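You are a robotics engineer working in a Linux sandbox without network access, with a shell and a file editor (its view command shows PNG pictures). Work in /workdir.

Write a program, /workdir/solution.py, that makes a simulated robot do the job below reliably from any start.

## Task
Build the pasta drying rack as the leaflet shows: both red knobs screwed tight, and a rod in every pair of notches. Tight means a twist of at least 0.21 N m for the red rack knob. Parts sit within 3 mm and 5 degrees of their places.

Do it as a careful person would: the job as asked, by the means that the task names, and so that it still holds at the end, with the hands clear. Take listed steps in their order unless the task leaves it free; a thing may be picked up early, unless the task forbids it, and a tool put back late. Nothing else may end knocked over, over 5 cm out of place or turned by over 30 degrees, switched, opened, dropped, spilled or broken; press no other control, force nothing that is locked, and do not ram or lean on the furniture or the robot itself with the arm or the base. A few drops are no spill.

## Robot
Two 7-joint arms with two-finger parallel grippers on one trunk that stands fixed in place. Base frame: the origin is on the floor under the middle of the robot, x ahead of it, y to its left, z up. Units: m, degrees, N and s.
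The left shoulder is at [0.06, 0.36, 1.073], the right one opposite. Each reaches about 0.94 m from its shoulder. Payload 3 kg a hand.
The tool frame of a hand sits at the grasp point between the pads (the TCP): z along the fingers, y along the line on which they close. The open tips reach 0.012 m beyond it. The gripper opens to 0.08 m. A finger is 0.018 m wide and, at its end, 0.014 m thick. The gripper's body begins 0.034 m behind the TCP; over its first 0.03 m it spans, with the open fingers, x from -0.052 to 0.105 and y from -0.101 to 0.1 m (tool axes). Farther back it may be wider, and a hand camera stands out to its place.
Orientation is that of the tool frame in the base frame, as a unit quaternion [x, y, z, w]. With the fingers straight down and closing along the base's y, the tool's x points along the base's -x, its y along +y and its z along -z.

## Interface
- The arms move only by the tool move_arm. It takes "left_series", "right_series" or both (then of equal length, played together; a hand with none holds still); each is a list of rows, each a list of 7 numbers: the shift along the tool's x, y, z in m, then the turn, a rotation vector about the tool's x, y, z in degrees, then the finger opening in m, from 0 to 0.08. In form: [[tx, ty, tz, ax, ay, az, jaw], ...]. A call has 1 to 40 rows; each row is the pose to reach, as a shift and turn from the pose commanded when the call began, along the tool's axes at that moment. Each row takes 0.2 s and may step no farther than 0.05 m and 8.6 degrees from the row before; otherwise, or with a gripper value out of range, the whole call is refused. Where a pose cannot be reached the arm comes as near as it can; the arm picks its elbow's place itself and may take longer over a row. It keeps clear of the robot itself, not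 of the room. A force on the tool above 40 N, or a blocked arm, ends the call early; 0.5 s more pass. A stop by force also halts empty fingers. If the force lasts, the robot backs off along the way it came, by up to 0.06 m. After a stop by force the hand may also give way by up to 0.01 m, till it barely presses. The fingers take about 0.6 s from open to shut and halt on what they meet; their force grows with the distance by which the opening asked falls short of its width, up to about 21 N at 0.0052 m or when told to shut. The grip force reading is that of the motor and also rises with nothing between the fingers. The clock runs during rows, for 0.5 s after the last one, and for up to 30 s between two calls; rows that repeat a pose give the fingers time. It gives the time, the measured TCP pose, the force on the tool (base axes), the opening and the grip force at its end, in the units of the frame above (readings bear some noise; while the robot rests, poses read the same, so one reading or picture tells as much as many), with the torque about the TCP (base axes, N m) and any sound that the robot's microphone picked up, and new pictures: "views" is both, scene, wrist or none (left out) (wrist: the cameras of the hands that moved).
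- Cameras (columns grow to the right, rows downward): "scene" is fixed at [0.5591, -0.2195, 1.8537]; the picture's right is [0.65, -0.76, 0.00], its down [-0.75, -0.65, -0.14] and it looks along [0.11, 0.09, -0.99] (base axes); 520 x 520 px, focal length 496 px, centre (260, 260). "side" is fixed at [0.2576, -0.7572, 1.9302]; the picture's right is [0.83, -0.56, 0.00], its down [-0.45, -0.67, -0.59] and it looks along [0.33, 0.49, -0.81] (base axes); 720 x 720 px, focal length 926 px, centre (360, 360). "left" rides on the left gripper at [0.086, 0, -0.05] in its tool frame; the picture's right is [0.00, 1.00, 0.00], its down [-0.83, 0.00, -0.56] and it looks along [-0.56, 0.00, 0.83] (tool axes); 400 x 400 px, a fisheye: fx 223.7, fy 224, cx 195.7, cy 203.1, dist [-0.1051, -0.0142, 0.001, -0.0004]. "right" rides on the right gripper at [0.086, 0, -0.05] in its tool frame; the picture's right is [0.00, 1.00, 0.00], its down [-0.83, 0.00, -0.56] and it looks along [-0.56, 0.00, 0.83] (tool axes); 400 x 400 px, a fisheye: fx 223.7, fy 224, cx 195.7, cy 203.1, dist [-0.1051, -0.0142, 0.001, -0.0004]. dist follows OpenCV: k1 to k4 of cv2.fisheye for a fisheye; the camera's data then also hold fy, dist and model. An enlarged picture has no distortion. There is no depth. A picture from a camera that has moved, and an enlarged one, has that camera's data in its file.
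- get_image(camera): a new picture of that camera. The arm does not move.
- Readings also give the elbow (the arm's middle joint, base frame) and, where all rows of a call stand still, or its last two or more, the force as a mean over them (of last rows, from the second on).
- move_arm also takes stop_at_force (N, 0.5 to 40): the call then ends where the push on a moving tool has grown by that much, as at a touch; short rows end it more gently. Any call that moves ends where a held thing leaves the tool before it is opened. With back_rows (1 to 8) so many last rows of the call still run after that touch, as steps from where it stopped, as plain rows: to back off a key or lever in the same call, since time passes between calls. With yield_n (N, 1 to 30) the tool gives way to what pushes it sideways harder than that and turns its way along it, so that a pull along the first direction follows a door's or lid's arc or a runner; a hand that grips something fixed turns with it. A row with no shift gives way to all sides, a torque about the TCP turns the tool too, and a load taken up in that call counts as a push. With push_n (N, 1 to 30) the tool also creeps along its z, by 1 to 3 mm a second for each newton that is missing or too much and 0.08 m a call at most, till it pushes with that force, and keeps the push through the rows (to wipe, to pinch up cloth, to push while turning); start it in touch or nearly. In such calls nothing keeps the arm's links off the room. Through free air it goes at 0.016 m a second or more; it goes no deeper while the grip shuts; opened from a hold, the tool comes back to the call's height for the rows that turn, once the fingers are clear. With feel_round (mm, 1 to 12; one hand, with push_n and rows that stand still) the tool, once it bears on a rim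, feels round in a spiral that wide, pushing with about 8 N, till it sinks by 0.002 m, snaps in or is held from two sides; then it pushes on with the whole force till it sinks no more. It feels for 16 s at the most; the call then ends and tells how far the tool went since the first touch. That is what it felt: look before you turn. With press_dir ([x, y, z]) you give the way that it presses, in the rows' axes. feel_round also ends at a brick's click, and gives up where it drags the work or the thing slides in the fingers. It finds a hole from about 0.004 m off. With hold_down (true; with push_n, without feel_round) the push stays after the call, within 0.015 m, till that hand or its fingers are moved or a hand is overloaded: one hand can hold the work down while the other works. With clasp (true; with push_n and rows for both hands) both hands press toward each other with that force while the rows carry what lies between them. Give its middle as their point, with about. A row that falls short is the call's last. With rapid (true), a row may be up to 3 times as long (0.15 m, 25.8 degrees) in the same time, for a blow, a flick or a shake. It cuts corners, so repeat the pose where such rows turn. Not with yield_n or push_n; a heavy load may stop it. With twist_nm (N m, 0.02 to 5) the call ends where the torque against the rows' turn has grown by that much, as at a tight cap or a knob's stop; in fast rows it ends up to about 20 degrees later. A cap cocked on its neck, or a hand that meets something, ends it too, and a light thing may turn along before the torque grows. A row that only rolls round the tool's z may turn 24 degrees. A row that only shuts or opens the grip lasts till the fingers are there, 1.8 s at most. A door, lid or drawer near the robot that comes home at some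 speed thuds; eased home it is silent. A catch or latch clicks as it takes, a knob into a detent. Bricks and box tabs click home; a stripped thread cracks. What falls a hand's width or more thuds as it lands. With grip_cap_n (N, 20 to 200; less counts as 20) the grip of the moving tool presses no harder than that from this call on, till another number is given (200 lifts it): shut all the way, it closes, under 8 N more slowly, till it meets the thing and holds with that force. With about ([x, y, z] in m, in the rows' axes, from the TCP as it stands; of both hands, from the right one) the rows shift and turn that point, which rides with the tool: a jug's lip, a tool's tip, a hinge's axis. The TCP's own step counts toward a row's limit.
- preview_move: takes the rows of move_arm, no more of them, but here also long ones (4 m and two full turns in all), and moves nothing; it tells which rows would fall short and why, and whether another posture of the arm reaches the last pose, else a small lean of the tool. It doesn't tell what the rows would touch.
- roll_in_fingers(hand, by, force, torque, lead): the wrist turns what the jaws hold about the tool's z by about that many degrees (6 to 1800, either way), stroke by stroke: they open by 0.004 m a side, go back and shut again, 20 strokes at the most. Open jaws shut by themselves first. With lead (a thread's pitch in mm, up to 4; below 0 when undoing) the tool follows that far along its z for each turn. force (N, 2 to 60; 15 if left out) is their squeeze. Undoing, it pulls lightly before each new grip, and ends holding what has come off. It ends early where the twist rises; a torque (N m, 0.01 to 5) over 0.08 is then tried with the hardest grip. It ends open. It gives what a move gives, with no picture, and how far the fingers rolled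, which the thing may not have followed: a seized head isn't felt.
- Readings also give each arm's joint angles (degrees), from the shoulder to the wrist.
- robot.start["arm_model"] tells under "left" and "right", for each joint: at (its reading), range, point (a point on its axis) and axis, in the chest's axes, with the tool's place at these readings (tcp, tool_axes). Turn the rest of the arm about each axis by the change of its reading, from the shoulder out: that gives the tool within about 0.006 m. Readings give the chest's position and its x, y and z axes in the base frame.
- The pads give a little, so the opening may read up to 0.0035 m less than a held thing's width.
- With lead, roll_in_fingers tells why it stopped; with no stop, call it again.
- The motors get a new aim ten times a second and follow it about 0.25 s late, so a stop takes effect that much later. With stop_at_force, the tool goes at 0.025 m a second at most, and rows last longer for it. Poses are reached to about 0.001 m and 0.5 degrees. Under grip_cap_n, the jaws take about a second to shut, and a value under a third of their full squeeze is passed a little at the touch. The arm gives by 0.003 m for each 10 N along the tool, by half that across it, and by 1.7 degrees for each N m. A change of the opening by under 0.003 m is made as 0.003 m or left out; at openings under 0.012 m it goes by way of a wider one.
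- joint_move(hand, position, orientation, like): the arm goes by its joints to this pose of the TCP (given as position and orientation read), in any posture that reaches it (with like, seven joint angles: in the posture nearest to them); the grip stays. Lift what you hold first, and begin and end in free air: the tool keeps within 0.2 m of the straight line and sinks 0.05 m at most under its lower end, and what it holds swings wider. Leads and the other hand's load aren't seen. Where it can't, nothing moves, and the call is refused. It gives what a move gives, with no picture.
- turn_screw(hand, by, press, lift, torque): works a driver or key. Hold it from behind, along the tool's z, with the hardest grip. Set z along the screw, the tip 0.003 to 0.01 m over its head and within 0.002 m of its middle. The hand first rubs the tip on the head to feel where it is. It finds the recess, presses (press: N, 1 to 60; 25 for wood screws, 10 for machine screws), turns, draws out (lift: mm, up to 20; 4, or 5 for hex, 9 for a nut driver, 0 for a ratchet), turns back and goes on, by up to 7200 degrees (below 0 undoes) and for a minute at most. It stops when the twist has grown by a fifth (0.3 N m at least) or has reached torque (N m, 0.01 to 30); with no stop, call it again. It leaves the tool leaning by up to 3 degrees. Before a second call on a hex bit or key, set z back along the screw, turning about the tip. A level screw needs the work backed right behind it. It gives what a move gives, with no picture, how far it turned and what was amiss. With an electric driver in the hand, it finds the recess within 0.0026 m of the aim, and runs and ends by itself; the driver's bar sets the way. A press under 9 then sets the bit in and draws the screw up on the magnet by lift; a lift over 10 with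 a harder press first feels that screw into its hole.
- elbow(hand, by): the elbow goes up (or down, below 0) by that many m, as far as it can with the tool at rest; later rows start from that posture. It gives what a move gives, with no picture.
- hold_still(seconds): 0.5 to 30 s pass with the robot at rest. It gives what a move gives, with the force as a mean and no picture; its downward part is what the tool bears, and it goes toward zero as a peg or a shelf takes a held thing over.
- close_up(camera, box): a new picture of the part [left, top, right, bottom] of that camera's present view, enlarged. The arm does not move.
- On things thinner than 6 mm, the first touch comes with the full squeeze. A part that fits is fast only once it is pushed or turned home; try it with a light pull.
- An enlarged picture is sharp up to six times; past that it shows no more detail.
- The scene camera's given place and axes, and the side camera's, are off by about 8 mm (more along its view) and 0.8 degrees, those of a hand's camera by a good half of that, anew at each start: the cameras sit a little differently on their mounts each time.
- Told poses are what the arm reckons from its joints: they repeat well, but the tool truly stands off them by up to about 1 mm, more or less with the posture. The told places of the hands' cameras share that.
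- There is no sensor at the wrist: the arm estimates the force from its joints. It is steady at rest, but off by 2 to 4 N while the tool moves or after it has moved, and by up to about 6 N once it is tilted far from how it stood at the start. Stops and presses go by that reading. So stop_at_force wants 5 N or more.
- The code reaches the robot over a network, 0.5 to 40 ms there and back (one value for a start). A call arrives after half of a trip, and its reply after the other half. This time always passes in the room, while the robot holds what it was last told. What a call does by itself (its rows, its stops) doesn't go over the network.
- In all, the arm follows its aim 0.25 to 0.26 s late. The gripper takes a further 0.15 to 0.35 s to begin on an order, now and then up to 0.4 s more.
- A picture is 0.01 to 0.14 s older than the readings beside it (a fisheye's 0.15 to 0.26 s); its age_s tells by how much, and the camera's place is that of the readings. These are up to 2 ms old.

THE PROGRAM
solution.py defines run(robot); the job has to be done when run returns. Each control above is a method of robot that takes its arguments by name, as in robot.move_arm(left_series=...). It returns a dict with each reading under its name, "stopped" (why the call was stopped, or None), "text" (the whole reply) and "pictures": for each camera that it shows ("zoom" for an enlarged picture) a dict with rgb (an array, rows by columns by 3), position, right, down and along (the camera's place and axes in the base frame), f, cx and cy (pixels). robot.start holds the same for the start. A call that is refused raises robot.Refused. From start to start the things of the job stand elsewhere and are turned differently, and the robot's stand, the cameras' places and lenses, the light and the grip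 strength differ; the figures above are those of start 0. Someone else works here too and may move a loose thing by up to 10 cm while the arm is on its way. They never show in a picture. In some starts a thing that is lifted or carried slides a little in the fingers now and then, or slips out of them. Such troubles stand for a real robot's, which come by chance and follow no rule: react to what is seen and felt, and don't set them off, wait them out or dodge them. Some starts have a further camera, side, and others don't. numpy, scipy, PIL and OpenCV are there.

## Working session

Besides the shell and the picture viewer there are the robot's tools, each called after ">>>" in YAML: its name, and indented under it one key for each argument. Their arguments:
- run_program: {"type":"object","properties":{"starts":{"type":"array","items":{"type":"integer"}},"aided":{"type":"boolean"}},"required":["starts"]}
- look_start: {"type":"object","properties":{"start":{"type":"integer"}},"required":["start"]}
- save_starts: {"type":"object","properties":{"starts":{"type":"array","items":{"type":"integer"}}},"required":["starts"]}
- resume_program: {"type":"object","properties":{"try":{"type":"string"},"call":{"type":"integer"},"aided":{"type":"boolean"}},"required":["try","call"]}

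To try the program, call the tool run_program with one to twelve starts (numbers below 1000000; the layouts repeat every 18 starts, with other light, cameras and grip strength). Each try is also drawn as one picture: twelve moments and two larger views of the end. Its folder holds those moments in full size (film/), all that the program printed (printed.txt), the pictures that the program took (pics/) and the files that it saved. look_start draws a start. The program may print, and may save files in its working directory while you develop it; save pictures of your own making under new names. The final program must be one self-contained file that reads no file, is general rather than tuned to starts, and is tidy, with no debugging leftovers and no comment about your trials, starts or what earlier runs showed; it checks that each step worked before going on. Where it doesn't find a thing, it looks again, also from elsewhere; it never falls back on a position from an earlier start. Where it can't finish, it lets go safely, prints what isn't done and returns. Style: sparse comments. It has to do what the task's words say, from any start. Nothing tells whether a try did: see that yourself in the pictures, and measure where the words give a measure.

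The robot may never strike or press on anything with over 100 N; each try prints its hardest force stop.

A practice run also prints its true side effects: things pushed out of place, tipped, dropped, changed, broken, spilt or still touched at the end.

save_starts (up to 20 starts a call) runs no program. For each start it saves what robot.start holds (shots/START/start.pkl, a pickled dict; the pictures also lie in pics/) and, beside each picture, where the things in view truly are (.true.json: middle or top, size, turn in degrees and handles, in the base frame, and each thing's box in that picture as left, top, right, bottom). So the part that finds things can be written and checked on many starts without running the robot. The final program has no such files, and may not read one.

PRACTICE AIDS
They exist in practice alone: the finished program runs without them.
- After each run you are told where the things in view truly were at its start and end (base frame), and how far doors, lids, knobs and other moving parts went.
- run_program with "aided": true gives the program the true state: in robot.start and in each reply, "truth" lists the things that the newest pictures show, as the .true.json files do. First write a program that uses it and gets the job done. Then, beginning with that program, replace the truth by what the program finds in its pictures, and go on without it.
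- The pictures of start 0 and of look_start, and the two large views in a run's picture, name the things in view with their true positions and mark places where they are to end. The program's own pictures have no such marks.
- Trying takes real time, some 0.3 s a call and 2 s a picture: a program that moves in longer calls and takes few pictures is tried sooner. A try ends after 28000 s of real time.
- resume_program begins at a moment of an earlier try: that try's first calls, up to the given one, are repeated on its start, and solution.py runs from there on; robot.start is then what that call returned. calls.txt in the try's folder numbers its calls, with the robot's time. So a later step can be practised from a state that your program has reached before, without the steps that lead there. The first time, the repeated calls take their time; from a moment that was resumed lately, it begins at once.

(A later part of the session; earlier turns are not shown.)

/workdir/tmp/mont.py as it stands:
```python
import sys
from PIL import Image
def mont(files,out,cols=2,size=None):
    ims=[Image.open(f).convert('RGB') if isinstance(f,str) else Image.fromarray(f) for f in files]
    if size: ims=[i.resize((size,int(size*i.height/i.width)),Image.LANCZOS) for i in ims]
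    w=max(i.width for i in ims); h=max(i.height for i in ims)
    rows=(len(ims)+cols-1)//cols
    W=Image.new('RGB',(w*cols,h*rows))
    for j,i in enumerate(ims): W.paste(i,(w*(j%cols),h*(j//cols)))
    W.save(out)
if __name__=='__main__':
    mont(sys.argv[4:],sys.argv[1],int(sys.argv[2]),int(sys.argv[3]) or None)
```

```bash
cd /workdir; sed -n 1,290p src/g_job.py
```

```text
# ---------------------------------------------------------------- the job

TAPS = sorted(itertools.product(range(-3, 4), range(-2, 3)), key=lambda tap: tap[0] ** 2 + 1.8 * tap[1] ** 2)
WIDTHS = {UPRIGHT: (0.018, 0.026), RAIL: (0.009, 0.029), KNOB: (0.018, 0.031), ROD: (0.005, 0.012)}
SLIDING = (0.004, 0.0007, 0.004, 0.7, 4, 0.7)
STEADY = (0.001, 0.0005, 0.001, 0.5, 1, 0.5)
PITCH, KNOB_GRIP_Z = 0.001, 0.0185
FIRM, TIGHT = 0.25, 0.35


def squared(part):
    """A rail as it will sit between the pads, which even out a small tilt."""
    if part.shape is not RAIL:
        return part
    frame = level(part)
    roll = 90 * round(heading((inverse(frame) @ part.pose)[1:3, 1]) / 90)
    return Part(RAIL, frame @ turn(x=roll) @ shift(*-RAIL.middle))


class Job(Lookout):
    def __init__(self, robot):
        super().__init__(robot)
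        self.tight, self.true, self.pushes, self.rails = set(), set(), 0, None

    def take(self, arm, part, hold):
        """Looks once more, grips the part and lifts it."""
        shape = part.shape
        arm.opening = OPENING[shape]
        self.travel(arm, hold @ shift(z=-HOVER))
        seen, grasp = self.confirm(arm, part), inverse(hold) @ squared(part).pose
        if shape is KNOB:
            hold = shift(*(seen.middle - part.middle) * (1, 1, 0)) @ hold
        else:
            hold = squared(seen).pose @ inverse(grasp)
        part.put(seen.pose)
        arm.settle(hold @ shift(z=-0.028), 0.02)
        if arm.move(hold, step=0.005, stop_at_force=10):
            raise Setback(f"the fingers met something beside the {shape.name}")
        if not WIDTHS[shape][0] < arm.grip(0) < WIDTHS[shape][1]:
            raise Setback(f"the fingers missed the {shape.name}")
        self.loose.remove(part)
        arm.load, arm.grasp = shape, grasp
        arm.move(shift(z=0.035) @ arm.tool, step=0.01)

    def check_load(self, arm, views, spread):
        """Measures how the load sits in the fingers."""
        held, backed = fit(arm.carried, views, spread, arm.tool)
        if backed < 0.5:
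            raise Setback(f"the {arm.load.name} has slipped")
        arm.grasp = inverse(arm.tool) @ held.pose

    def check_target(self, arm, part, views, spread, frame=None):
        """Measures, in the same views as the load, the part that is to take it."""
        screens = [arm.carried] + [thing for thing in self.rack if apart(thing.pose, part.pose) > 0.012]
        seen, backed = fit(part, views, spread, frame, screens)
        if backed < 0.45:
            raise Setback(f"the {part.shape.name} is not where it was")
        return seen

    def carry(self, arm, pose):
        """Takes the load to a pose and looks whether it has slid on the way."""
        for _ in range(2):
            self.travel(arm, pose @ inverse(arm.grasp))
            arm.rest()
            view = arm.look(arm.carried.corners, 16)
            self.check_load(arm, [view], SLIDING)
            if np.linalg.norm(arm.carried.corners - apply(pose, arm.load.corners), axis=1).max() < 0.005:
                break
        return view

    def release(self, arm, opening=None):
        part = arm.carried
        arm.grip(opening or OPENING[arm.load])
        arm.load = None
        self.loose.append(part)
        arm.move(arm.tool @ shift(z=-0.02), arm.drawn_in(arm.tool @ shift(z=-HOVER)), step=0.012)
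        return part

    def insert(self, arm, goal, entry, pitch):
        """Lowers the load into goal; where it meets the rim, entry above goal, it taps round about."""
        frame = turn(z=heading((goal @ inverse(arm.grasp))[:3, 0]))
        for tap in TAPS:
            aim = shift(*apply(frame, (*tap, 0)) * pitch) @ goal
            arm.bring(shift(z=entry + 0.003) @ aim)
            arm.lower(0.009, 6)
            if arm.carried.pose[2, 3] < goal[2, 3] + entry - 0.003:
                arm.lower(arm.carried.pose[2, 3] - goal[2, 3] + 0.004, 6 if arm.load is KNOB else 10)
                if arm.carried.pose[2, 3] < goal[2, 3] + 0.0025:
                    return
            arm.move(shift(z=goal[2, 3] + entry + 0.003 - arm.carried.pose[2, 3]) @ arm.tool, step=0.005)
        raise Setback(f"the {arm.load.name} does not go home")

    def set_upright(self, arm, place, goal):
        self.carry(arm, shift(z=0.04) @ goal)
        arm.bring(shift(z=0.026) @ goal)
        arm.rest()
        views = [arm.look(arm.carried.corners), arm.look(apply(goal, block((-0.012, -0.012, -0.008), (0.012, 0.012, 0.035))))]
        self.check_load(arm, views, STEADY)
        base = self.check_target(arm, self.base, views, (0.002, 0.002, 0, 0, 0, 0.4))
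        self.insert(arm, base.pose @ inverse(self.base.pose) @ goal, -FOOT_Z, 0.0008)
        self.loose.remove(self.release(arm))

    def below(self, place, shape):
        return next(other for other in PLACES if other.shape is shape and other.offset[0, 3] == place.offset[0, 3])

    def set_rail(self, arm, place, goal):
        upright = self.below(place, UPRIGHT).on(self.base)
        aside = goal[:3, 1] * np.sign(goal[:3, 1] @ (arm.shoulder - goal[:3, 3]))
        views = [self.carry(arm, shift(*0.035 * aside + 0.042 * UP) @ goal)]
        views += [arm.look(apply(arm.carried.pose, block((-0.03, -0.013, 0), (0.03, 0.013, RAIL_Z)))),
                  arm.look(apply(upright.pose, block((-0.015, -0.015, 0.13), (0.015, 0.015, STUD_Z))))]
        self.check_load(arm, views[:2], STEADY)
        seen = self.check_target(arm, upright, views[::2], (0.001, 0.001, 0.0002, 0.7, 0.7, 2), upright.pose)
        twisted = heading((inverse(upright.pose) @ seen.pose)[:3, 0])
        aim = flat(*apply(seen.pose, (0, 0, TENON_Z))[:2], goal[2, 3], heading(goal[:3, 0]) + twisted)
        arm.bring(shift(z=0.038) @ aim)
        self.insert(arm, aim, TENON_Z - RAIL_SEAT_Z, 0.0008)
        arm.move(shift(*arm.carried.pose[:3, 3]) @ turn(z=-twisted) @ shift(*-arm.carried.pose[:3, 3]) @ arm.tool, angle=2)
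        self.loose.remove(self.release(arm))

    def find_stud(self, arm, place, view):
        upright = self.below(place, UPRIGHT).on(self.base)
        rail = self.below(place, RAIL).on(self.base)
        rail = self.check_target(arm, rail, [view], (0.002, 0.002, 0.0002, 0.3, 0.3, 3))
        upright = Part(UPRIGHT, rail.pose @ turn(z=-90) @ shift(z=-RAIL_SEAT_Z))
        seen, _ = fit(upright, [view], (0.0006, 0.0006, 0, 0, 0, 3), screens=[arm.carried, rail])
        return apply(seen.pose, (0, 0, STUD_Z))

    def set_knob(self, arm, place, goal):
        self.carry(arm, shift(z=0.032) @ goal)
        view = arm.look(np.vstack([arm.carried.corners, apply(goal, ring(0.02, 0))]))
        self.check_load(arm, [view], STEADY)
        stud, idle = self.find_stud(arm, place, view), [arm.twist]
        self.insert(arm, flat(*stud - 0.006 * UP, heading(goal[:3, 0])), 0.006, 0.0015)
        arm.load = None
        self.filled.append(place)
        self.screw(arm, place, np.r_[stud[:2], goal[2, 3] + KNOB_GRIP_Z], idle)

    def turn_knob(self, arm, axis, angle, step, press=0.0, **options):
        """Turns the hand clockwise about a vertical axis, following the thread."""
        back = inverse(arm.tool)
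        rows = [shift(*axis - (press + PITCH * turned / 360) * UP) @ turn(z=-turned) @ shift(*-axis) @ arm.tool
                for turned in np.linspace(0, angle, int(np.ceil(angle / step)) + 1)[1:]]
        return arm.play([untwist(back @ row) for row in rows], **options)

    def regrip_knob(self, arm, axis):
        """Opens the fingers, winds the wrist back and grips again; gives the twists read with empty fingers."""
        arm.grip(0.038)
        back = arm.winding(arm.tool) - 140
        arm.play([(0, 0, 0, 0, 0, angle) for angle in np.linspace(0, back, int(abs(back) // 22) + 2)[1:]])
        idle = [arm.twist]
        arm.move(hand_pose(axis, arm.mid_yaw(axis) + 140))
        idle.append(arm.twist)
        if not WIDTHS[KNOB][0] < arm.grip(0) < WIDTHS[KNOB][1]:
            raise Setback("the fingers missed the knob")
        return idle

    def screw(self, arm, place, axis, idle):
        """Turns the gripped knob down stroke by stroke, and then in small steps until it is tight."""
        turned, twists = 0, []
        while turned < 3600:
            before = arm.winding(arm.tool)
            met = self.turn_knob(arm, axis, min(275, before + 125), 7, 0.001 if turned < 400 else 0.0003, twist_nm=0.25)
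            idle += [] if met else [arm.twist]
            for step in range(9 if met else 0):
                self.turn_knob(arm, axis, 2.5, 2.5)
                arm.rest()
                twists.append(arm.twist - np.median(idle))
                if sum(twist > FIRM for twist in twists) >= 5 or step and min(twists[-2:]) > TIGHT:
                    arm.grip(0.038)
                    arm.move(shift(z=0.05) @ arm.tool, step=0.012)
                    return self.check_knob(arm, place)
                if step and max(twists[-2:]) < 0.12:
                    break
            turned += max(60, before - arm.winding(arm.tool))
            if arm.winding(arm.tool) < -100 or met and max(twists[-2:]) > 0.12:
                idle += self.regrip_knob(arm, axis)
        raise Setback("the knob does not get tight")

    def check_knob(self, arm, place):
        """A knob that is tight has to sit down on its rail."""
        arm.rest()
        knob = place.on(self.base)
        view = arm.look(np.vstack([knob.corners, apply(knob.pose, ring(0.04, 0))]))
        rail = self.sight(self.below(place, RAIL), [view], (0.003, 0.003, 0.0002, 0.3, 0.3, 4))
        if not rail:
            raise Setback("the rail is not where it was")
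        knob = Part(KNOB, rail.pose @ shift(z=RAIL_Z))
        seen, backed = fit(knob, [view], (0.0004, 0.0004, 0.003, 0, 0, 0))
        if backed < 0.5 or seen.pose[2, 3] > knob.pose[2, 3] + 0.002:
            raise Setback("the knob does not sit on its rail")
        self.tight.add(place)

    def tighten(self, place):
        """Goes on with a knob that is already on its stud."""
        knob = place.on(self.base)
        arm = self.arms_for(knob)[0]
        arm.opening = 0.038
        self.travel(arm, hand_pose(knob.middle + 0.06 * UP, arm.mid_yaw(knob.middle) + 60))
        arm.rest()
        view = arm.look(np.vstack([knob.corners, apply(knob.pose, ring(0.04, 0.01))]))
        seen, backed = fit(Part(KNOB, shift(z=0.003) @ knob.pose), [view], (0.001, 0.001, 0.004, 0, 0, 0))
        if backed < 0.5:
            raise Setback("the knob is not on its stud")
        axis = np.r_[seen.pose[:2, 3], knob.pose[2, 3] + KNOB_GRIP_Z]
        if arm.move(hand_pose(axis, arm.mid_yaw(axis) + 60), step=0.005, stop_at_force=8):
            raise Setback("the fingers met something beside the knob")
        self.screw(arm, place, axis, self.regrip_knob(arm, axis))

    def square(self, place):
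        """Turns a rail, which the tightening has twisted along, back across the base."""
        rail = place.on(self.base)
        things = [thing for thing in self.things() if apart(thing.pose, rail.pose) > 0.001]
        options = [(self.strain(arm, hold, OPENING[RAIL], things, rail) + effort, arm, hold) for arm in self.arms
                   for along, effort in [(-0.069, 0), (0.069, 0), (-0.043, 0.5), (0.043, 0.5)] for spin in (0, 180)
                   for hold in [rail.pose @ hand_pose((along, 0, RAIL_Z), spin)]]
        strain, arm, hold = min(options, key=lambda option: option[0])
        grasp, aim = inverse(rail.pose) @ hold, 0.0
        for number in range(5):
            seen = self.sight(place, [self.rack_view(arm)], (0.002, 0.002, 0.0005, 0.5, 0.5, 4))
            if not seen:
                raise Setback("the rail is not where it was")
            error = wrap(heading(seen.pose[:3, 0]) - heading(place.on(self.base).pose[:3, 0]), 180)
            if abs(error) < 0.5 + 0.2 * number or strain == np.inf or number == 4:
                break
            aim = np.clip(aim - error, -3, 3) if number else 0.0
            arm.opening = OPENING[RAIL]
            self.travel(arm, shift(z=0.04) @ seen.pose @ grasp)
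            if arm.move(seen.pose @ grasp, step=0.005, stop_at_force=8):
                raise Setback("the fingers met something beside the rail")
            arm.grip(0)
            arm.move(seen.pose @ turn(z=aim - error) @ grasp, step=0.002, angle=1.5, stop_at_force=12)
            arm.grip(OPENING[RAIL])
            arm.move(shift(z=0.04) @ arm.tool, step=0.012)
        self.true.add(place)

    def measure_rails(self, arm):
        view = self.rack_view(arm)
        self.rails = [self.sight(place, [view]) for place in PLACES if place.shape is RAIL]
        if not all(self.rails):
            raise Setback("a rail is not where it was")
        return view

    def notches(self, place):
        """The pose of a rod that lies in this place's notches, as the rails were last seen."""
        one, other = (apply(rail.pose, (place.offset[1, 3], 0, ROD_Z)) for rail in self.rails)
        return flat(*(one + other) / 2, heading(other - one)) @ turn(y=90)

    def set_rod(self, arm, place, goal):
        goal = self.notches(place) @ inverse(place.on(self.base).pose) @ goal
        view = self.carry(arm, shift(z=0.022) @ goal)
        rail = min(self.rails, key=lambda one: np.linalg.norm(one.middle - view.eye))
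        notch = apply(rail.pose, (place.offset[1, 3], 0, ROD_Z))
        views = [view, arm.look(notch + block((-0.025, -0.025, -0.01), (0.025, 0.025, 0.03)))]
        self.check_load(arm, views, STEADY)
        seen = self.check_target(arm, rail, views, (0.0015, 0.0015, 0.001, 0.3, 0.3, 0.3), shift(*notch))
        goal = shift(*apply(seen.pose, (place.offset[1, 3], 0, ROD_Z)) - notch) @ goal
        arm.bring(shift(z=0.012) @ goal)
        arm.lower(0.012, 6)
        rod = self.release(arm)
        view, ideal = self.measure_rails(arm), Part(ROD, self.notches(place))
        seen, backed = fit(Part(ROD, self.notches(place)), [view], (0.002, 0.002, 0.0005, 0.3, 0.3, 1), screens=self.rack)
        ends = apply(inverse(level(ideal)) @ level(seen), [(-HOLE_X, 0, 0), (HOLE_X, 0, 0)])
        if backed < 0.45 or np.abs(ends[:, 1]).max() > 0.0025 or abs(ends[:, 0].mean()) > 0.003:
            raise Setback("a rod missed its notches")
        self.loose.remove(rod)

    def mount(self, place):
        """Fills a place with the handiest loose part; tells whether there was one."""
        parts = [part for part in self.loose if part.shape is place.shape]
        for part in sorted(parts, key=lambda one: (-round(one.middle[2] / 0.03), one.middle[0])):
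            plan = self.plan_mounting(part, place)
            if plan:
                arm, hold, goal = plan
                if place.shape is ROD and not self.rails:
                    self.measure_rails(arm)
                self.take(arm, part, hold)
                {UPRIGHT: self.set_upright, RAIL: self.set_rail, KNOB: self.set_knob, ROD: self.set_rod}[part.shape](
                    arm, place, goal)
                if place not in self.filled:
                    self.filled.append(place)
                return True
        return False

    def put_down(self, arm, pose):
        self.travel(arm, shift(z=0.035) @ pose @ inverse(arm.grasp))
        arm.rest()
        with contextlib.suppress(Setback):
            self.check_load(arm, [arm.look(arm.carried.corners, 16)], SLIDING)
            arm.bring(shift(z=0.02) @ pose)
```

```bash
cd /workdir; sed -n 290,520p src/g_job.py; cat dev/tail.py; cat dev/mk.sh
```

```text
            arm.bring(shift(z=0.02) @ pose)
        lowest = min(arm.carried.lowest + 0.001, arm.body(arm.tool, OPENING[arm.load])[:, 2].min() - 0.0015)
        arm.lower(lowest - self.table, 6)
        return self.release(arm)

    def set_aside(self, part):
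        """Takes a part to a bare spot, turning a knob over on the way; tells whether there was a way to."""
        plan = None if part.shape is UPRIGHT and part.tilt < 45 else self.plan_set_down(part)
        if plan:
            arm, hold, pose = plan
            self.take(arm, part, hold)
            part = self.put_down(arm, pose)
            self.follow(part)
        return bool(plan)

    def follow(self, part):
        """Sees how a part has come to lie."""
        self.examine(part)
        if part not in self.loose:
            raise Setback(f"the {part.shape.name} is not where it was expected")

    def slide(self, part):
        """Slides a part, with the fingertips on its top, away from what leaves no room for a grip."""
        things, floor = self.things(part), self.floor(*part.middle[:2])
        points, top = apply(part.pose, part.shape.cover), apply(part.pose, part.shape.points)[:, 2].max()
        beside = [thing for thing in things if thing.high[2] > part.lowest + 0.003]

        def room(step):
            moved = points + step
            if self.floor(*(part.middle + 1.3 * step)[:2]) != floor or read_plan(self.ground, moved).min() <= 0:
                return 0
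            return min(thing.distance(moved).min() for thing in beside)

        step = max(np.vstack([ring(0.03, 0), ring(0.015, 0)]), key=room)
        yaw = heading(level(part)[:3, 0])
        options = [(max(self.strain(arm, pose, 0, things, part) for pose in (tool, shift(*step) @ tool)) + abs(lean) / 8,
                    arm, tool) for arm in self.arms for spin in range(0, 360, 90) for lean in (0, -8, 8, -16, 16)
                   for tool in [hand_pose((*part.middle[:2], top), yaw + spin, lean) @ shift(z=-0.012 - abs(lean) / 6000)]]
        strain, arm, tool = min(options, key=lambda option: option[0])
        if strain == np.inf or top > floor + 0.04 or room(step) < room(0 * step) + 0.005:
            return False
        arm.opening = 0.036
        self.travel(arm, shift(z=HOVER) @ tool)
        seen = self.confirm(arm, part)
        arm.grip(0)
        arm.move(shift(*seen.middle - part.middle + 0.006 * UP) @ tool)
        if not arm.lower(0.012, 6):
            raise Setback(f"the fingers missed the {part.shape.name}")
        arm.move(shift(*step) @ arm.tool, step=0.003, stop_at_force=15)
        arm.move(shift(z=0.04) @ arm.tool, step=0.01)
        part.put(shift(*step) @ seen.pose)
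        self.follow(part)
        return True

    def tip(self, rail):
        """Tips a rail over one of its long edges, toward its foot; tells whether there was room to."""
        on_side = rail.tilt < 135
        half, height = (RAIL_Z / 2, 2 * RAIL.high[1]) if on_side else (RAIL.high[1], RAIL_Z)
        pivot = flat(*rail.middle[:2], self.table, heading(rail.pose[:3, 2 if on_side else 1])) @ shift(x=-half)
        fallen = resting(RAIL, rail.pose, *apply(pivot, (-height, 0, 0))[:2], self.table)
        things, swept = self.things(rail), apply(fallen.pose, RAIL.cover)
        if rail.lowest > self.table + 0.005 or min(thing.distance(swept).min() for thing in things) < 0.006:
            return False
        edge = [apply(turn(y=-angle), (2 * half, 0, height)) + (0.009, 0, 0.006) for angle in range(0, 65, 5)]
        options = [(max(self.strain(arm, pose, 0.016, things, rail) for pose in (poses[0], poses[-1])), arm, poses)
                   for arm in self.arms for yaw in (0, 180)
                   for poses in [[pivot @ hand_pose(point, yaw) for point in [edge[0] + (0.007, 0, 0), *edge]]]]
        strain, arm, poses = min(options, key=lambda option: option[0])
        if strain == np.inf or read_plan(self.ground, fallen.middle[None])[0] < 0.015:
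            return False
        arm.opening = 0.016
        self.travel(arm, shift(z=HOVER) @ poses[0])
        change = shift(*(self.confirm(arm, rail).middle - rail.middle) * (1, 1, 0))
        pivot, poses = change @ pivot, [change @ pose for pose in poses]
        arm.move(shift(z=0.03) @ poses[0])
        if arm.move(poses[0], step=0.005, stop_at_force=8) or arm.move(*poses[1:], stop_at_force=12):
            raise Setback("the rail does not tip")
        arm.move(shift(z=0.05) @ arm.tool)
        rail.put(resting(RAIL, rail.pose, *apply(pivot, (-height / 2, 0, 0))[:2], self.table).pose)
        self.follow(rail)
        return True

    def pushing_hands(self, spot):
        """Ways to put both open fingers against the base at a spot, as (effort, arm, tool pose in the base's frame)."""
        finger = FINGER_POINTS + (0, 0.04, 0)
        for yaw, lean, roll in itertools.product((0, 180), (0, -10, 10, -20, 20, -30), (0, 8, -8)):
            hand = hand_pose((0, 0, 0), yaw, lean, roll)
            fingers = apply(hand, np.vstack([finger, finger * (1, -1, 1)]))
            z = BASE.low[2] + 0.005 - fingers[:, 2].min()
            effort = abs(lean) / 20 + abs(roll) / 8 + 20 * max(0, -hand[0, 2])
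            hand = spot @ shift(-fingers[fingers[:, 2] + z < 0.003, 0].max(), 0, z) @ hand
            for arm in self.arms:
                yield effort + 4 * max(0, 1 - arm.slack(self.base.pose @ hand) / 0.04), arm, hand

    def plan_push(self, planner):
        """The arm, its pose in the base's frame and its way for the most useful push that can be done, or None."""
        things, before = self.things(self.base), self.base.pose
        for push in planner.first_pushes()[:80]:
            spot, steps = planner.motion(*push)
            for _, arm, hand in sorted(self.pushing_hands(spot), key=lambda option: option[0]):
                # Fingers that lean over the base would wedge it against the table, unless they rise as they push.
                overhang = -hand[:3, 2] @ spot[:3, 0]
                way = steps[:4] if overhang > 0.05 else steps
                poses = [before @ shift(*-0.007 * spot[:3, 0]) @ hand, before @ hand]
                poses += [shift(z=min(0.003, 0.009 * max(0, overhang)) * (i + 1)) @ before @ step @ hand
                          for i, step in enumerate(way)]
                if abs(arm.winding(poses[0]) - arm.winding(poses[-1])) < 90 and all(
                        self.strain(arm, pose, 0.08, things, Part(BASE, base)) < 4.5
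                        for pose, base in [(poses[0], before), (poses[-1], before @ way[-1])]):
                    return arm, hand, spot, poses, 0.002 if overhang > 0.05 else 0.004
        return None

    def push_base(self):
        """Gives the base one push toward where it is handy; tells whether there was a useful one."""
        planner = PushPlanner(self)
        plan = planner.shortfall(*planner.start) > 0 and self.plan_push(planner)
        if plan:
            arm, hand, spot, poses, pace = plan
            self.pushes, arm.opening, self.rails = self.pushes + 1, 0.08, None
            self.travel(arm, poses[0] @ shift(z=-0.05))
            if arm.move(poses[0], step=0.005, stop_at_force=10):
                raise Setback("the fingers met something beside the base")
            arm.move(*poses[1:], step=pace, angle=400 * pace, stop_at_force=22)
            pushed = arm.tool @ inverse(hand)
            self.base = Part(BASE, flat(*pushed[:2, 3], self.base.pose[2, 3], heading(pushed[:3, 0])))
            clear = shift(*-0.006 * (self.base.pose @ spot)[:3, 0]) @ arm.tool
            arm.move(clear, arm.drawn_in(clear @ shift(z=-0.06)), step=0.015)
            self.measure_base(0.01, arm)
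        return bool(plan)

    def crowded(self, part):
        """Whether the rack will be in the way of the hand that takes this part."""
        things = self.things(part) + [place.on(self.base) for place in PLACES[:6] if place not in self.filled]

        def ease(obstacles):
            return min(effort + self.strain(self.left, hold, OPENING[part.shape], obstacles, part)
                       for effort, hold in holds(part, middle_only=True))

        return ease(things) > ease(self.things(part)) + 2.5

    def advance(self):
        """Does the next step; tells whether there was one."""
        for part in self.loose:
            if part.shape in (RAIL, KNOB) and part.tilt > 40 and (part.shape is RAIL and self.tip(part) or self.set_aside(part)):
                return True
        if self.pushes < 14 and len(self.filled) < len(PLACES) and self.push_base():
            return True
        for part in self.loose:
            if part.shape in (RAIL, KNOB) and not self.filled and self.crowded(part) and self.set_aside(part):
                return True
        for place in self.filled:
            if place.shape is KNOB and place not in self.tight:
                self.tighten(place)
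                return True
        for shape, arm in (UPRIGHT, self.left), (RAIL, self.left), (KNOB, self.left), (ROD, self.right):
            empty = [place for place in PLACES if place.shape is shape and place not in self.filled]
            askew = [place for place in self.filled if place.shape is RAIL and place not in self.true]
            if shape is ROD and askew:
                self.square(askew[0])
                return True
            if empty:
                away = np.sign(self.base.pose[:3, 1] @ (self.base.middle - arm.shoulder))
                place = max(empty, key=lambda one: (away * one.offset[1, 3],
                                                    np.linalg.norm(one.on(self.base).middle - arm.shoulder)))
                parts = [part for part in self.loose if part.shape is shape]
                if self.mount(place) or any(map(self.set_aside, parts)) or any(map(self.slide, parts)):
                    return True
                raise Setback(f"no {shape.name} can be taken" if not self.missing(shape) else f"a {shape.name} was not found")
        return False

    def let_go(self):
        """Frees both hands, setting down what they carry."""
        for arm in self.arms:
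            if arm.load and arm.gap < WIDTHS[arm.load][0]:
                arm.load = None
            if arm.load:
                arm.move(arm.drawn_in(shift(z=0.035) @ arm.tool), step=0.01)
                held, things = arm.carried, self.things() + [place.on(self.base) for place in PLACES]
                spots = self.free_spots(arm, held, things)
                for _, pose in self.set_downs(arm, arm.load, arm.grasp, arm.tool, spots, things):
                    if self.strain(arm, pose @ inverse(arm.grasp), OPENING[arm.load], things) < np.inf:
                        self.put_down(arm, pose)
                        break
            elif arm.tool[2, 3] < arm.home[2, 3] - 0.05:
                arm.grip(min(0.08, max(0.015, arm.gap + 0.01 * (arm.opening == 0))))
                arm.move(arm.drawn_in(arm.tool @ shift(z=-0.04)), step=0.01)

    def park(self):
        for arm in self.arms:
            self.travel(arm, arm.home)

    def undone(self):
        empty = [place.shape.name for place in PLACES if place not in self.filled]
        report = [f"{empty.count(name)} x {name} not in place" for name in dict.fromkeys(empty)]
        return report + ["a knob is not tight" for place in self.filled if place.shape is KNOB and place not in self.tight]

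    def build(self):
        for arm in self.arms:
            arm.move(arm.drawn_in(shift(z=max(0, arm.home[2, 3] - arm.tool[2, 3])) @ arm.tool))
        for _ in range(12):
            try:
                self.let_go()
                self.review()
                for _ in range(60):
                    if not self.advance():
                        self.inspect_rack()
                        if not self.undone():
                            return
            except Setback as setback:
                print(f"setback: {setback}")
                self.doubt, self.rails = self.doubt + 0.3, None
                self.tight &= set(self.filled)


def run(robot):
    job = Job(robot)
    job.build()
    for step in job.let_go, job.park:
        try:
            step()
        except Setback as setback:
            print(f"setback: {setback}")
    print("not done: " + "; ".join(job.undone()) if job.undone() else "the rack is built")


# ================================================================ DEV TAIL
import pickle, os, time, sys, traceback, io, inspect
np.set_printoptions(suppress=True, linewidth=200, precision=4)
MM = np.array([1e3, 1e3, 1e3, 1, 1, 1])
SHAPES = {s.name: s for s in (BASE, BOARD, TRAY, RAIL, UPRIGHT, KNOB, ROD, FINGER, PALM, PADS)}
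class D:
    n = 0; views = []; log = None; job = None; truth = None; t0 = time.time()
def note(*a):
    print(*a, file=D.log, flush=True)
def caller():
    out = []
    f = sys._getframe(2)
    while f:
        n = f.f_code.co_name
        if not n.startswith(('<', 'dev_')) and n not in ('play', 'move', 'attempt_fit', 'advance', 'build', 'run', 'mount'): out.append(n)
        if n in ('run',): break
        f = f.f_back
    return '<'.join(out[:4])
_call = Bench.call
def dev_call(self, name, **a):
    reply = _call(self, name, **a); D.n += 1; D.reply = reply
    if name != 'close_up' and name != 'get_image':
        h = a.get('hand') or ('right' if 'right_series' in a else 'left' if 'left_series' in a else D.hand); D.hand = h
        arm = self.left if h == 'left' else self.right
        c = arm.coordinates(arm.tool)
        note(D.n, 't%.0f' % reply['clock'], name[:4], h[0].upper(), len(a.get(h + '_series', '')), caller(), {k: v for k, v in a.items() if 'series' not in k and k != 'seconds'} or '',
             c[:3], 'yaw%.1f sl%.0f' % (c[6], slant(arm.tool)), 'F', reply[h + '_contact_force'], 'T', reply[h + '_torque'], 'gap', reply[h + '_finger_gap'], reply[h + '_grasp_force'], 'q', ' '.join('%d' % q for q in reply[h + '_joint angles']))
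        for l in reply['text'].split('\n'):
            if l and not l.startswith(('left_', 'right_', 'chest', 'clock', 'left joints', 'right joints', 'stops so', 'truth')): note('   >>', l[:300])
        if reply['stopped']: note('   STOPPED:', reply['stopped'][:200])
    return reply
D.hand = 'left'
Bench.call = dev_call
_look = Arm.look
def dev_look(self, *a, **k):
    v = _look(self, *a, **k); v.number = len(D.views)
    v.entry = dict(tag='%d/%d %s' % (v.number, D.n, caller()), pic=dict(rgb=v.rgb, f=v.f, cx=v.centre[0] + .5, cy=v.centre[1] + .5), tool=v.tool, mount=self.mount, side=self.side,
                   screens=[s.pose for s in v.screens[:2]], parts=[], truth=D.reply.get('truth'), view=v)
    D.views.append(v.entry); note(D.n, 'LOOK', v.number, caller(), 'f%d' % v.f)
    return v
Arm.look = dev_look
def true_parts(things):
    P = []
    for t in things or []:
        c = np.array(t['centre']); n = t['name']
        if 'rack base' in n: P.append((BASE, c, t))
        if 'upright' in n: P.append((UPRIGHT, c + [0, 0, .00075], t))
        if 'notched rail' in n: P.append((RAIL, c, t))
        if 'knob' in n: P.append((KNOB, c, t))
        if 'drying rod' in n: P.append((ROD, c, t))
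        if 'parts board' in n: P.append((BOARD, c, t))
    return P
def versus(part, views):
    T = [(np.linalg.norm(c - part.middle), c, t) for s, c, t in true_parts(views[-1].entry['truth']) if s is part.shape]
    if not T: return ''
    d, c, t = min(T, key=lambda x: x[0])
    return 'err %s true yaw %s tilt %s' % (((part.middle - c) * 1e3).round(1), t['yaw'], t['tilt'])
_fit = fit
def dev_fit(part, views, spread, frame=None, screens=()):
    seen, backed = _fit(part, views, spread, frame, screens)
    who = caller()
    if not who.startswith('solve_mount'):
        F = shift(*part.middle) if frame is None else frame
        note('   FIT', part.shape.name, [v.number for v in views][-3:], who.split('<')[0], '%.2f' % backed, 'mid', seen.middle, 'yaw%.1f tilt%.1f' % (heading(seen.pose[:3, 2 if part.shape is ROD else 0]), seen.tilt),
             'moved', (untwist(inverse(F) @ seen.pose @ inverse(part.pose) @ F) * MM).round(1), versus(seen, views))
        for v in views: v.entry.setdefault('fits', []).append((part.shape.name, part.pose, seen.pose, backed))
    return seen, backed
fit = dev_fit
class Pick(pickle.Pickler):
    def persistent_id(self, o):
        if isinstance(o, Shape): return ('shape', o.name)
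        if isinstance(o, Place): return ('place', PLACES.index(o))
        if o is D.robot: return ('robot', 0)
        if isinstance(o, Part): return None
        if isinstance(o, Job): return ('job', 0)
class Unpick(pickle.Unpickler):
    def persistent_load(self, p): return SHAPES[p[1]] if p[0] == 'shape' else PLACES[p[1]] if p[0] == 'place' else D.robot if p[0] == 'robot' else D.job
def plain(o):
    if isinstance(o, Part): return ('Part', o.shape.name, o.pose)
    if isinstance(o, Shape): return ('Shape', o.name)
    if isinstance(o, Place): return ('Place', PLACES.index(o))
    if isinstance(o, Arm): return ('Arm', o.side)
    if isinstance(o, (list, set, tuple)): return (type(o).__name__, [plain(x) for x in o])
    if isinstance(o, dict): return ('dict', [(plain(k), plain(v)) for k, v in o.items()])
    if isinstance(o, np.ndarray) and o.size > 1000: return ('raw', np.float16(o))
    return ('raw', o)
def unplain(p):
    k = p[0]
    if k == 'Part': return Part(SHAPES[p[1]], p[2])
    if k == 'Shape': return SHAPES[p[1]]
    if k == 'Place': return PLACES[p[1]]
    if k == 'Arm': return getattr(D.job, p[1])
    if k == 'dict': return {unplain(a): unplain(b) for a, b in p[1]}
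    if k == 'raw': return np.float32(p[1]) if isinstance(p[1], np.ndarray) and p[1].dtype == np.float16 else p[1]
    return dict(list=list, set=set, tuple=tuple)[k](unplain(x) for x in p[1])
def snapshot(job):
    st = {k: plain(v) for k, v in job.__dict__.items() if k not in ('robot', 'readings', 'arms', 'left', 'right', 'review')}
    arms = {a.side: {k: plain(v) for k, v in a.__dict__.items() if k not in ('bench', 'lens')} | {'lens': ('raw', {k: v for k, v in a.lens.items() if k != 'rgb'})} for a in job.arms}
    os.makedirs('states', exist_ok=True); pickle.dump((D.n, st, arms), open('states/%d.pkl' % D.n, 'wb'))
def restore(robot, path):
    job = D.job = Job.__new__(Job); job.robot, job.readings = robot, robot.start
    job.arms = job.left, job.right = Arm.__new__(Arm), Arm.__new__(Arm)
    D.n, st, arms = pickle.load(open(path, 'rb'))
    for a, side in zip(job.arms, ('left', 'right')):
        a.bench = job; a.__dict__.update({k: unplain(v) for k, v in arms[side].items()})
    job.__dict__.update({k: unplain(v) for k, v in st.items()})
    for a in job.arms:
        if a.reading('grasp_force') > 10: a.opening = 0
    job.call('hold_still', seconds=0.5)
    return job
def dev_wrap(name):
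    inner = getattr(Job, name)
    def dev_step(self, *a, **k):
        if name in ('advance', 'review'): snapshot(self)
        note('==', name, 'call', D.n, 'real %d' % (time.time() - D.t0), [x.shape.name + str(x.middle) if isinstance(x, Part) else 'place%d' % PLACES.index(x) for x in a if isinstance(x, (Part, Place))])
        try: r = inner(self, *a, **k)
        except Setback as e: note('== SETBACK in', name, e); raise
        if name == 'review':
            note('   table %.4f' % self.table)
            for t in self.things(): note('   THING', t.shape.name, t.middle, 'yaw%.1f tilt%.1f' % (heading(t.pose[:3, 2 if t.shape is ROD else 0]), t.tilt))
        return r
    setattr(Job, name, dev_step)
for _name in 'advance review mount set_aside tip slide push_base square tighten let_go inspect_rack screw'.split():
    if hasattr(Job, _name): dev_wrap(_name)
class Halt(BaseException): pass
_print = print
def print(*a, **k):
    if 'file' not in k:
        _print('[%d]' % D.n, *a); _print('PRINT', *a, file=D.log, flush=True)
        if str(a[0]).startswith('setback'):
            D.setbacks = getattr(D, 'setbacks', 0) + 1
            if D.setbacks > MAX_SETBACKS: raise Halt
    else: _print(*a, **k)
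MAX_SETBACKS, RESUME, main = 99, None, None
_run = run
def run(robot):
    global Job
    D.log, D.robot = open('log.txt', 'w'), robot
    try:
        job = D.job = restore(robot, RESUME) if RESUME else Job(robot)
        if main: main(job)
        else:
            if RESUME:
                review = job.review
                def once(): job.review = review
                if job.calibrated and not os.environ.get('X') and SKIP_REVIEW: job.review = once
            cls = Job; Job = lambda robot: job
            try: _run(robot)
            finally: Job = cls
    except Halt: _print('halted')
    except Exception: traceback.print_exc(limit=-4, file=sys.stdout)
    finally:
        for e in D.views:
            v = e.pop('view'); e['mount'] = inverse(v.tool) @ v.camera
        pickle.dump(D.views, open('log.pkl', 'wb'))
        _print('calls', D.n, 'views', len(D.views), 'real %d' % (time.time() - D.t0))
SKIP_REVIEW = True
#!/bin/sh
# mk.sh [python settings] [experiment file] ; mk.sh final
cd /workdir; cat src/[a-z]_*.py > solution.py
if [ "$1" != final ]; then cat dev/tail.py >> solution.py; echo "$1" >> solution.py; [ -n "$2" ] && cat dev/$2.py >> solution.py; fi
python3 -m py_compile solution.py
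```

```bash
cd /workdir; cat tmp/c3.py; cat dev/lib.py; cat dev/sh.py; cat dev/lg.sh; ls runs | tail -30; du -sh runs; df -h . | tail -1
```

```text
__name__='x'; exec(open('/workdir/tmp/c2.py').read())
for run in sys.argv[1:]:
    V=views_of('/workdir/runs/%s/log.pkl'%run); s=int(run.split('start')[1]); st=pickle.load(open(f'/workdir/shots/{s}/start.pkl','rb'))
    t=truth_of(s)['pasta rack base'][0]
    for side in 'left','right':
        M,c=true_mount(V,side)
        if M is None: continue
        old=M@inverse(twist(c/MM))
        cal=[v for v in V if v.entry['side']==side and ('calibrate' in v.tag or 'round' in v.tag)][:3]; sw=[v for v in V[:7] if v.entry['side']==side]
        M0=cal[0].mount
        base=Part(BASE,flat(*t['centre'],t['yaw'])@shift(.002,.002,.018)); t0=time.time()
        m,pose,worst=solve_mount(base,cal,sw,M0,.01); h=pose[2,3]-.77
        m2,pose,worst=solve_mount(Part(BASE,shift(z=.7708-pose[2,3])@pose),cal,sw,m,0)
        P=np.array([(0,0,.01),(0,0,.09),(0,.1,.2),(-.15,0,.3),(-.1,.2,.3)])
        def E(m): return np.linalg.norm(np.cross(apply(m@inverse(M),P)-P,unit(P-M[:3,3])),axis=1)*1e3
        print(run,side,'old',E(old).round(1),'new',E(m).round(1),E(m2).round(1),'h %.1f worst %.2f'%(h*1e3,worst*1e3),'xy',((pose[:2,3]-t['centre'][:2])*1e3).round(1),'%.1fs'%(time.time()-t0))
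import pickle, json, glob, sys, time, os
sys.path.insert(0,'/workdir/tmp')
from mont import mont
for f in sorted(glob.glob('/workdir/src/[a-z]_*.py')): exec(compile(open(f).read(), f, 'exec'))
np.set_printoptions(suppress=True, linewidth=200, precision=4)
def views_of(path):
    out=[]
    for e in pickle.load(open(path,'rb')):
        if 'pic' not in e: continue
        v=View(e['pic'],e['tool'],e['mount'],[Part(FINGER,p) for p in e['screens']]); v.tag=e['tag']; v.mount=e['mount']; v.entry=e; out.append(v)
    return out
def truth_of(start):
    T={}
    j=json.load(open(f'/workdir/shots/{start}/pics/000_scene.true.json'))
    for t in (j if isinstance(j,list) else j['things']): T.setdefault(t['name'],[]).append(t)
    return T
def overlay(view, parts, scale=2, screens=None, colours=None):
    im=cv2.resize(view.rgb,None,fx=scale,fy=scale,interpolation=cv2.INTER_CUBIC)
    for k,p in enumerate(parts):
        pts,w,m=p.shape.edges(apply(inverse(p.pose),view.eye),3/view.f)
        pts=apply(p.pose,pts); ok=view.shows(pts,parts if screens is None else [p,*screens])
        c=(colours or [(0,255,0),(0,255,255),(255,0,255),(60,60,255)]); c=c[k%len(c)]
        for u in (view.project(pts[ok])+.5)*scale-.5:
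            x,y=np.rint(u).astype(int)
            if 0<=x<im.shape[1] and 0<=y<im.shape[0]: im[y,x]=c
    return im
SH={s.name:s for s in (BASE,BOARD,TRAY,RAIL,UPRIGHT,KNOB,ROD)}
def sheet(path,out='/workdir/tmp/a.png',sel=None,cols=4,size=500,draw=True):
    V=views_of(path)
    if sel is not None: V=[V[i] for i in sel]
    ims=[]
    for v in V:
        im=overlay(v,[Part(SH[n],p) for n,p in v.entry.get('parts',[])] if draw else [],size/v.rgb.shape[1])
        cv2.putText(im,str(v.tag),(4,16),0,.55,(255,255,255),1); ims.append(im)
    mont(ims,out,cols,size)
def topview(m,extra=(),S=700):
    im=np.full((int(.62*S),int(1.5*S),3),235,np.uint8)
    def px(P): P=np.atleast_2d(P); return np.int32(np.c_[(.85-P[:,1])*S,(1.08-P[:,0])*S])
    if m.ground is not None:
        g=px(GRID[m.ground>0]); ok=(g[:,0]>=0)&(g[:,0]<im.shape[1])&(g[:,1]>=0)&(g[:,1]<im.shape[0]); g=g[ok]
        mk=np.zeros(im.shape[:2],np.uint8); mk[g[:,1],g[:,0]]=1; im[cv2.dilate(mk,np.ones((2,2)))>0]=(225,215,170)
    col=dict(**{'shaded wood':(200,130,50)},wood=(220,150,70),dark=(90,70,60),stained=(140,110,90),brown=(110,50,30),red=(230,20,20))
    for t in sorted(list(m.things()),key=lambda t:t.high[2]):
        for s in t.shape.solids: cv2.fillConvexPoly(im,cv2.convexHull(px(apply(t.pose,s.points))),col[t.shape.colour])
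    for t in extra: cv2.polylines(im,[cv2.convexHull(px(t.corners))],True,(0,0,255),1)
    for a in m.arms: cv2.circle(im,tuple(map(int,px(a.shoulder)[0])),int(.78*S),(0,150,0),1)
    return im
exec(open('/workdir/dev/lib.py').read())
run=glob.glob('/workdir/runs/%s_*'%sys.argv[1])[0] if '_' not in sys.argv[1] else '/workdir/runs/'+sys.argv[1]
V=views_of(run+'/log.pkl'); sel=eval(sys.argv[2]); size=int(sys.argv[3]) if len(sys.argv)>3 else 500; mode=sys.argv[4] if len(sys.argv)>4 else 'best'
ims=[]
for i in sel:
    v=V[i]; F=v.entry.get('fits',[]); best={}
    for k,(n,p0,p,b) in enumerate(F):
        key=n if mode=='best' else k
        if key not in best or b>best[key][0]: best[key]=(b,Part(SH[n],p))
    im=overlay(v,[p for b,p in best.values() if b>.3] if mode!='none' else [],size/v.rgb.shape[1])
    cv2.putText(im,str(v.tag)[:40],(4,16),0,.5,(255,255,255),1); ims.append(im)
mont(ims,'/workdir/tmp/a.png',min(len(ims),max(2,1600//size)),size)
#!/bin/sh
# lg.sh run_start from_call [to_call]
f=$(ls -d /workdir/runs/$1* | head -1)/log.txt
awk -v a=$2 -v b=${3:-99999} '/^[0-9]+ /{n=$1} n+0>=a && n+0<=b' $f | grep -v " hold .*rest<[^t]\| LOOK \|FIT .* find \|FIT .* find_slab \|FIT .* examine \|   >> stopped" | sed 's/: the force on the tool changed by as much as was asked.*/ touch/; s/stop_at_force/saf/; s/<review//; s/travel</tr</; s/<screw<set_knob//; s/, /,/g; s/ move / /; s/; the commanded pose.*//' | cut -c1-${W:-200}
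013_start5
014_start5
015_start5
016_start5
017_start5
018_start5
019_start14
020_start14
021_start3
022_start3
023_start3
024_start3
025_start11
026_start11
027_start11
028_start16
029_start11
030_start11
031_start11
032_start11
033_start11
033_start5
034_start11
035_start11
036_start11
036_start5
037_start12
037_start15
037_start8
037_start9
1.2G	runs
/dev/vda        252G  2.7G   79G   4% /
```

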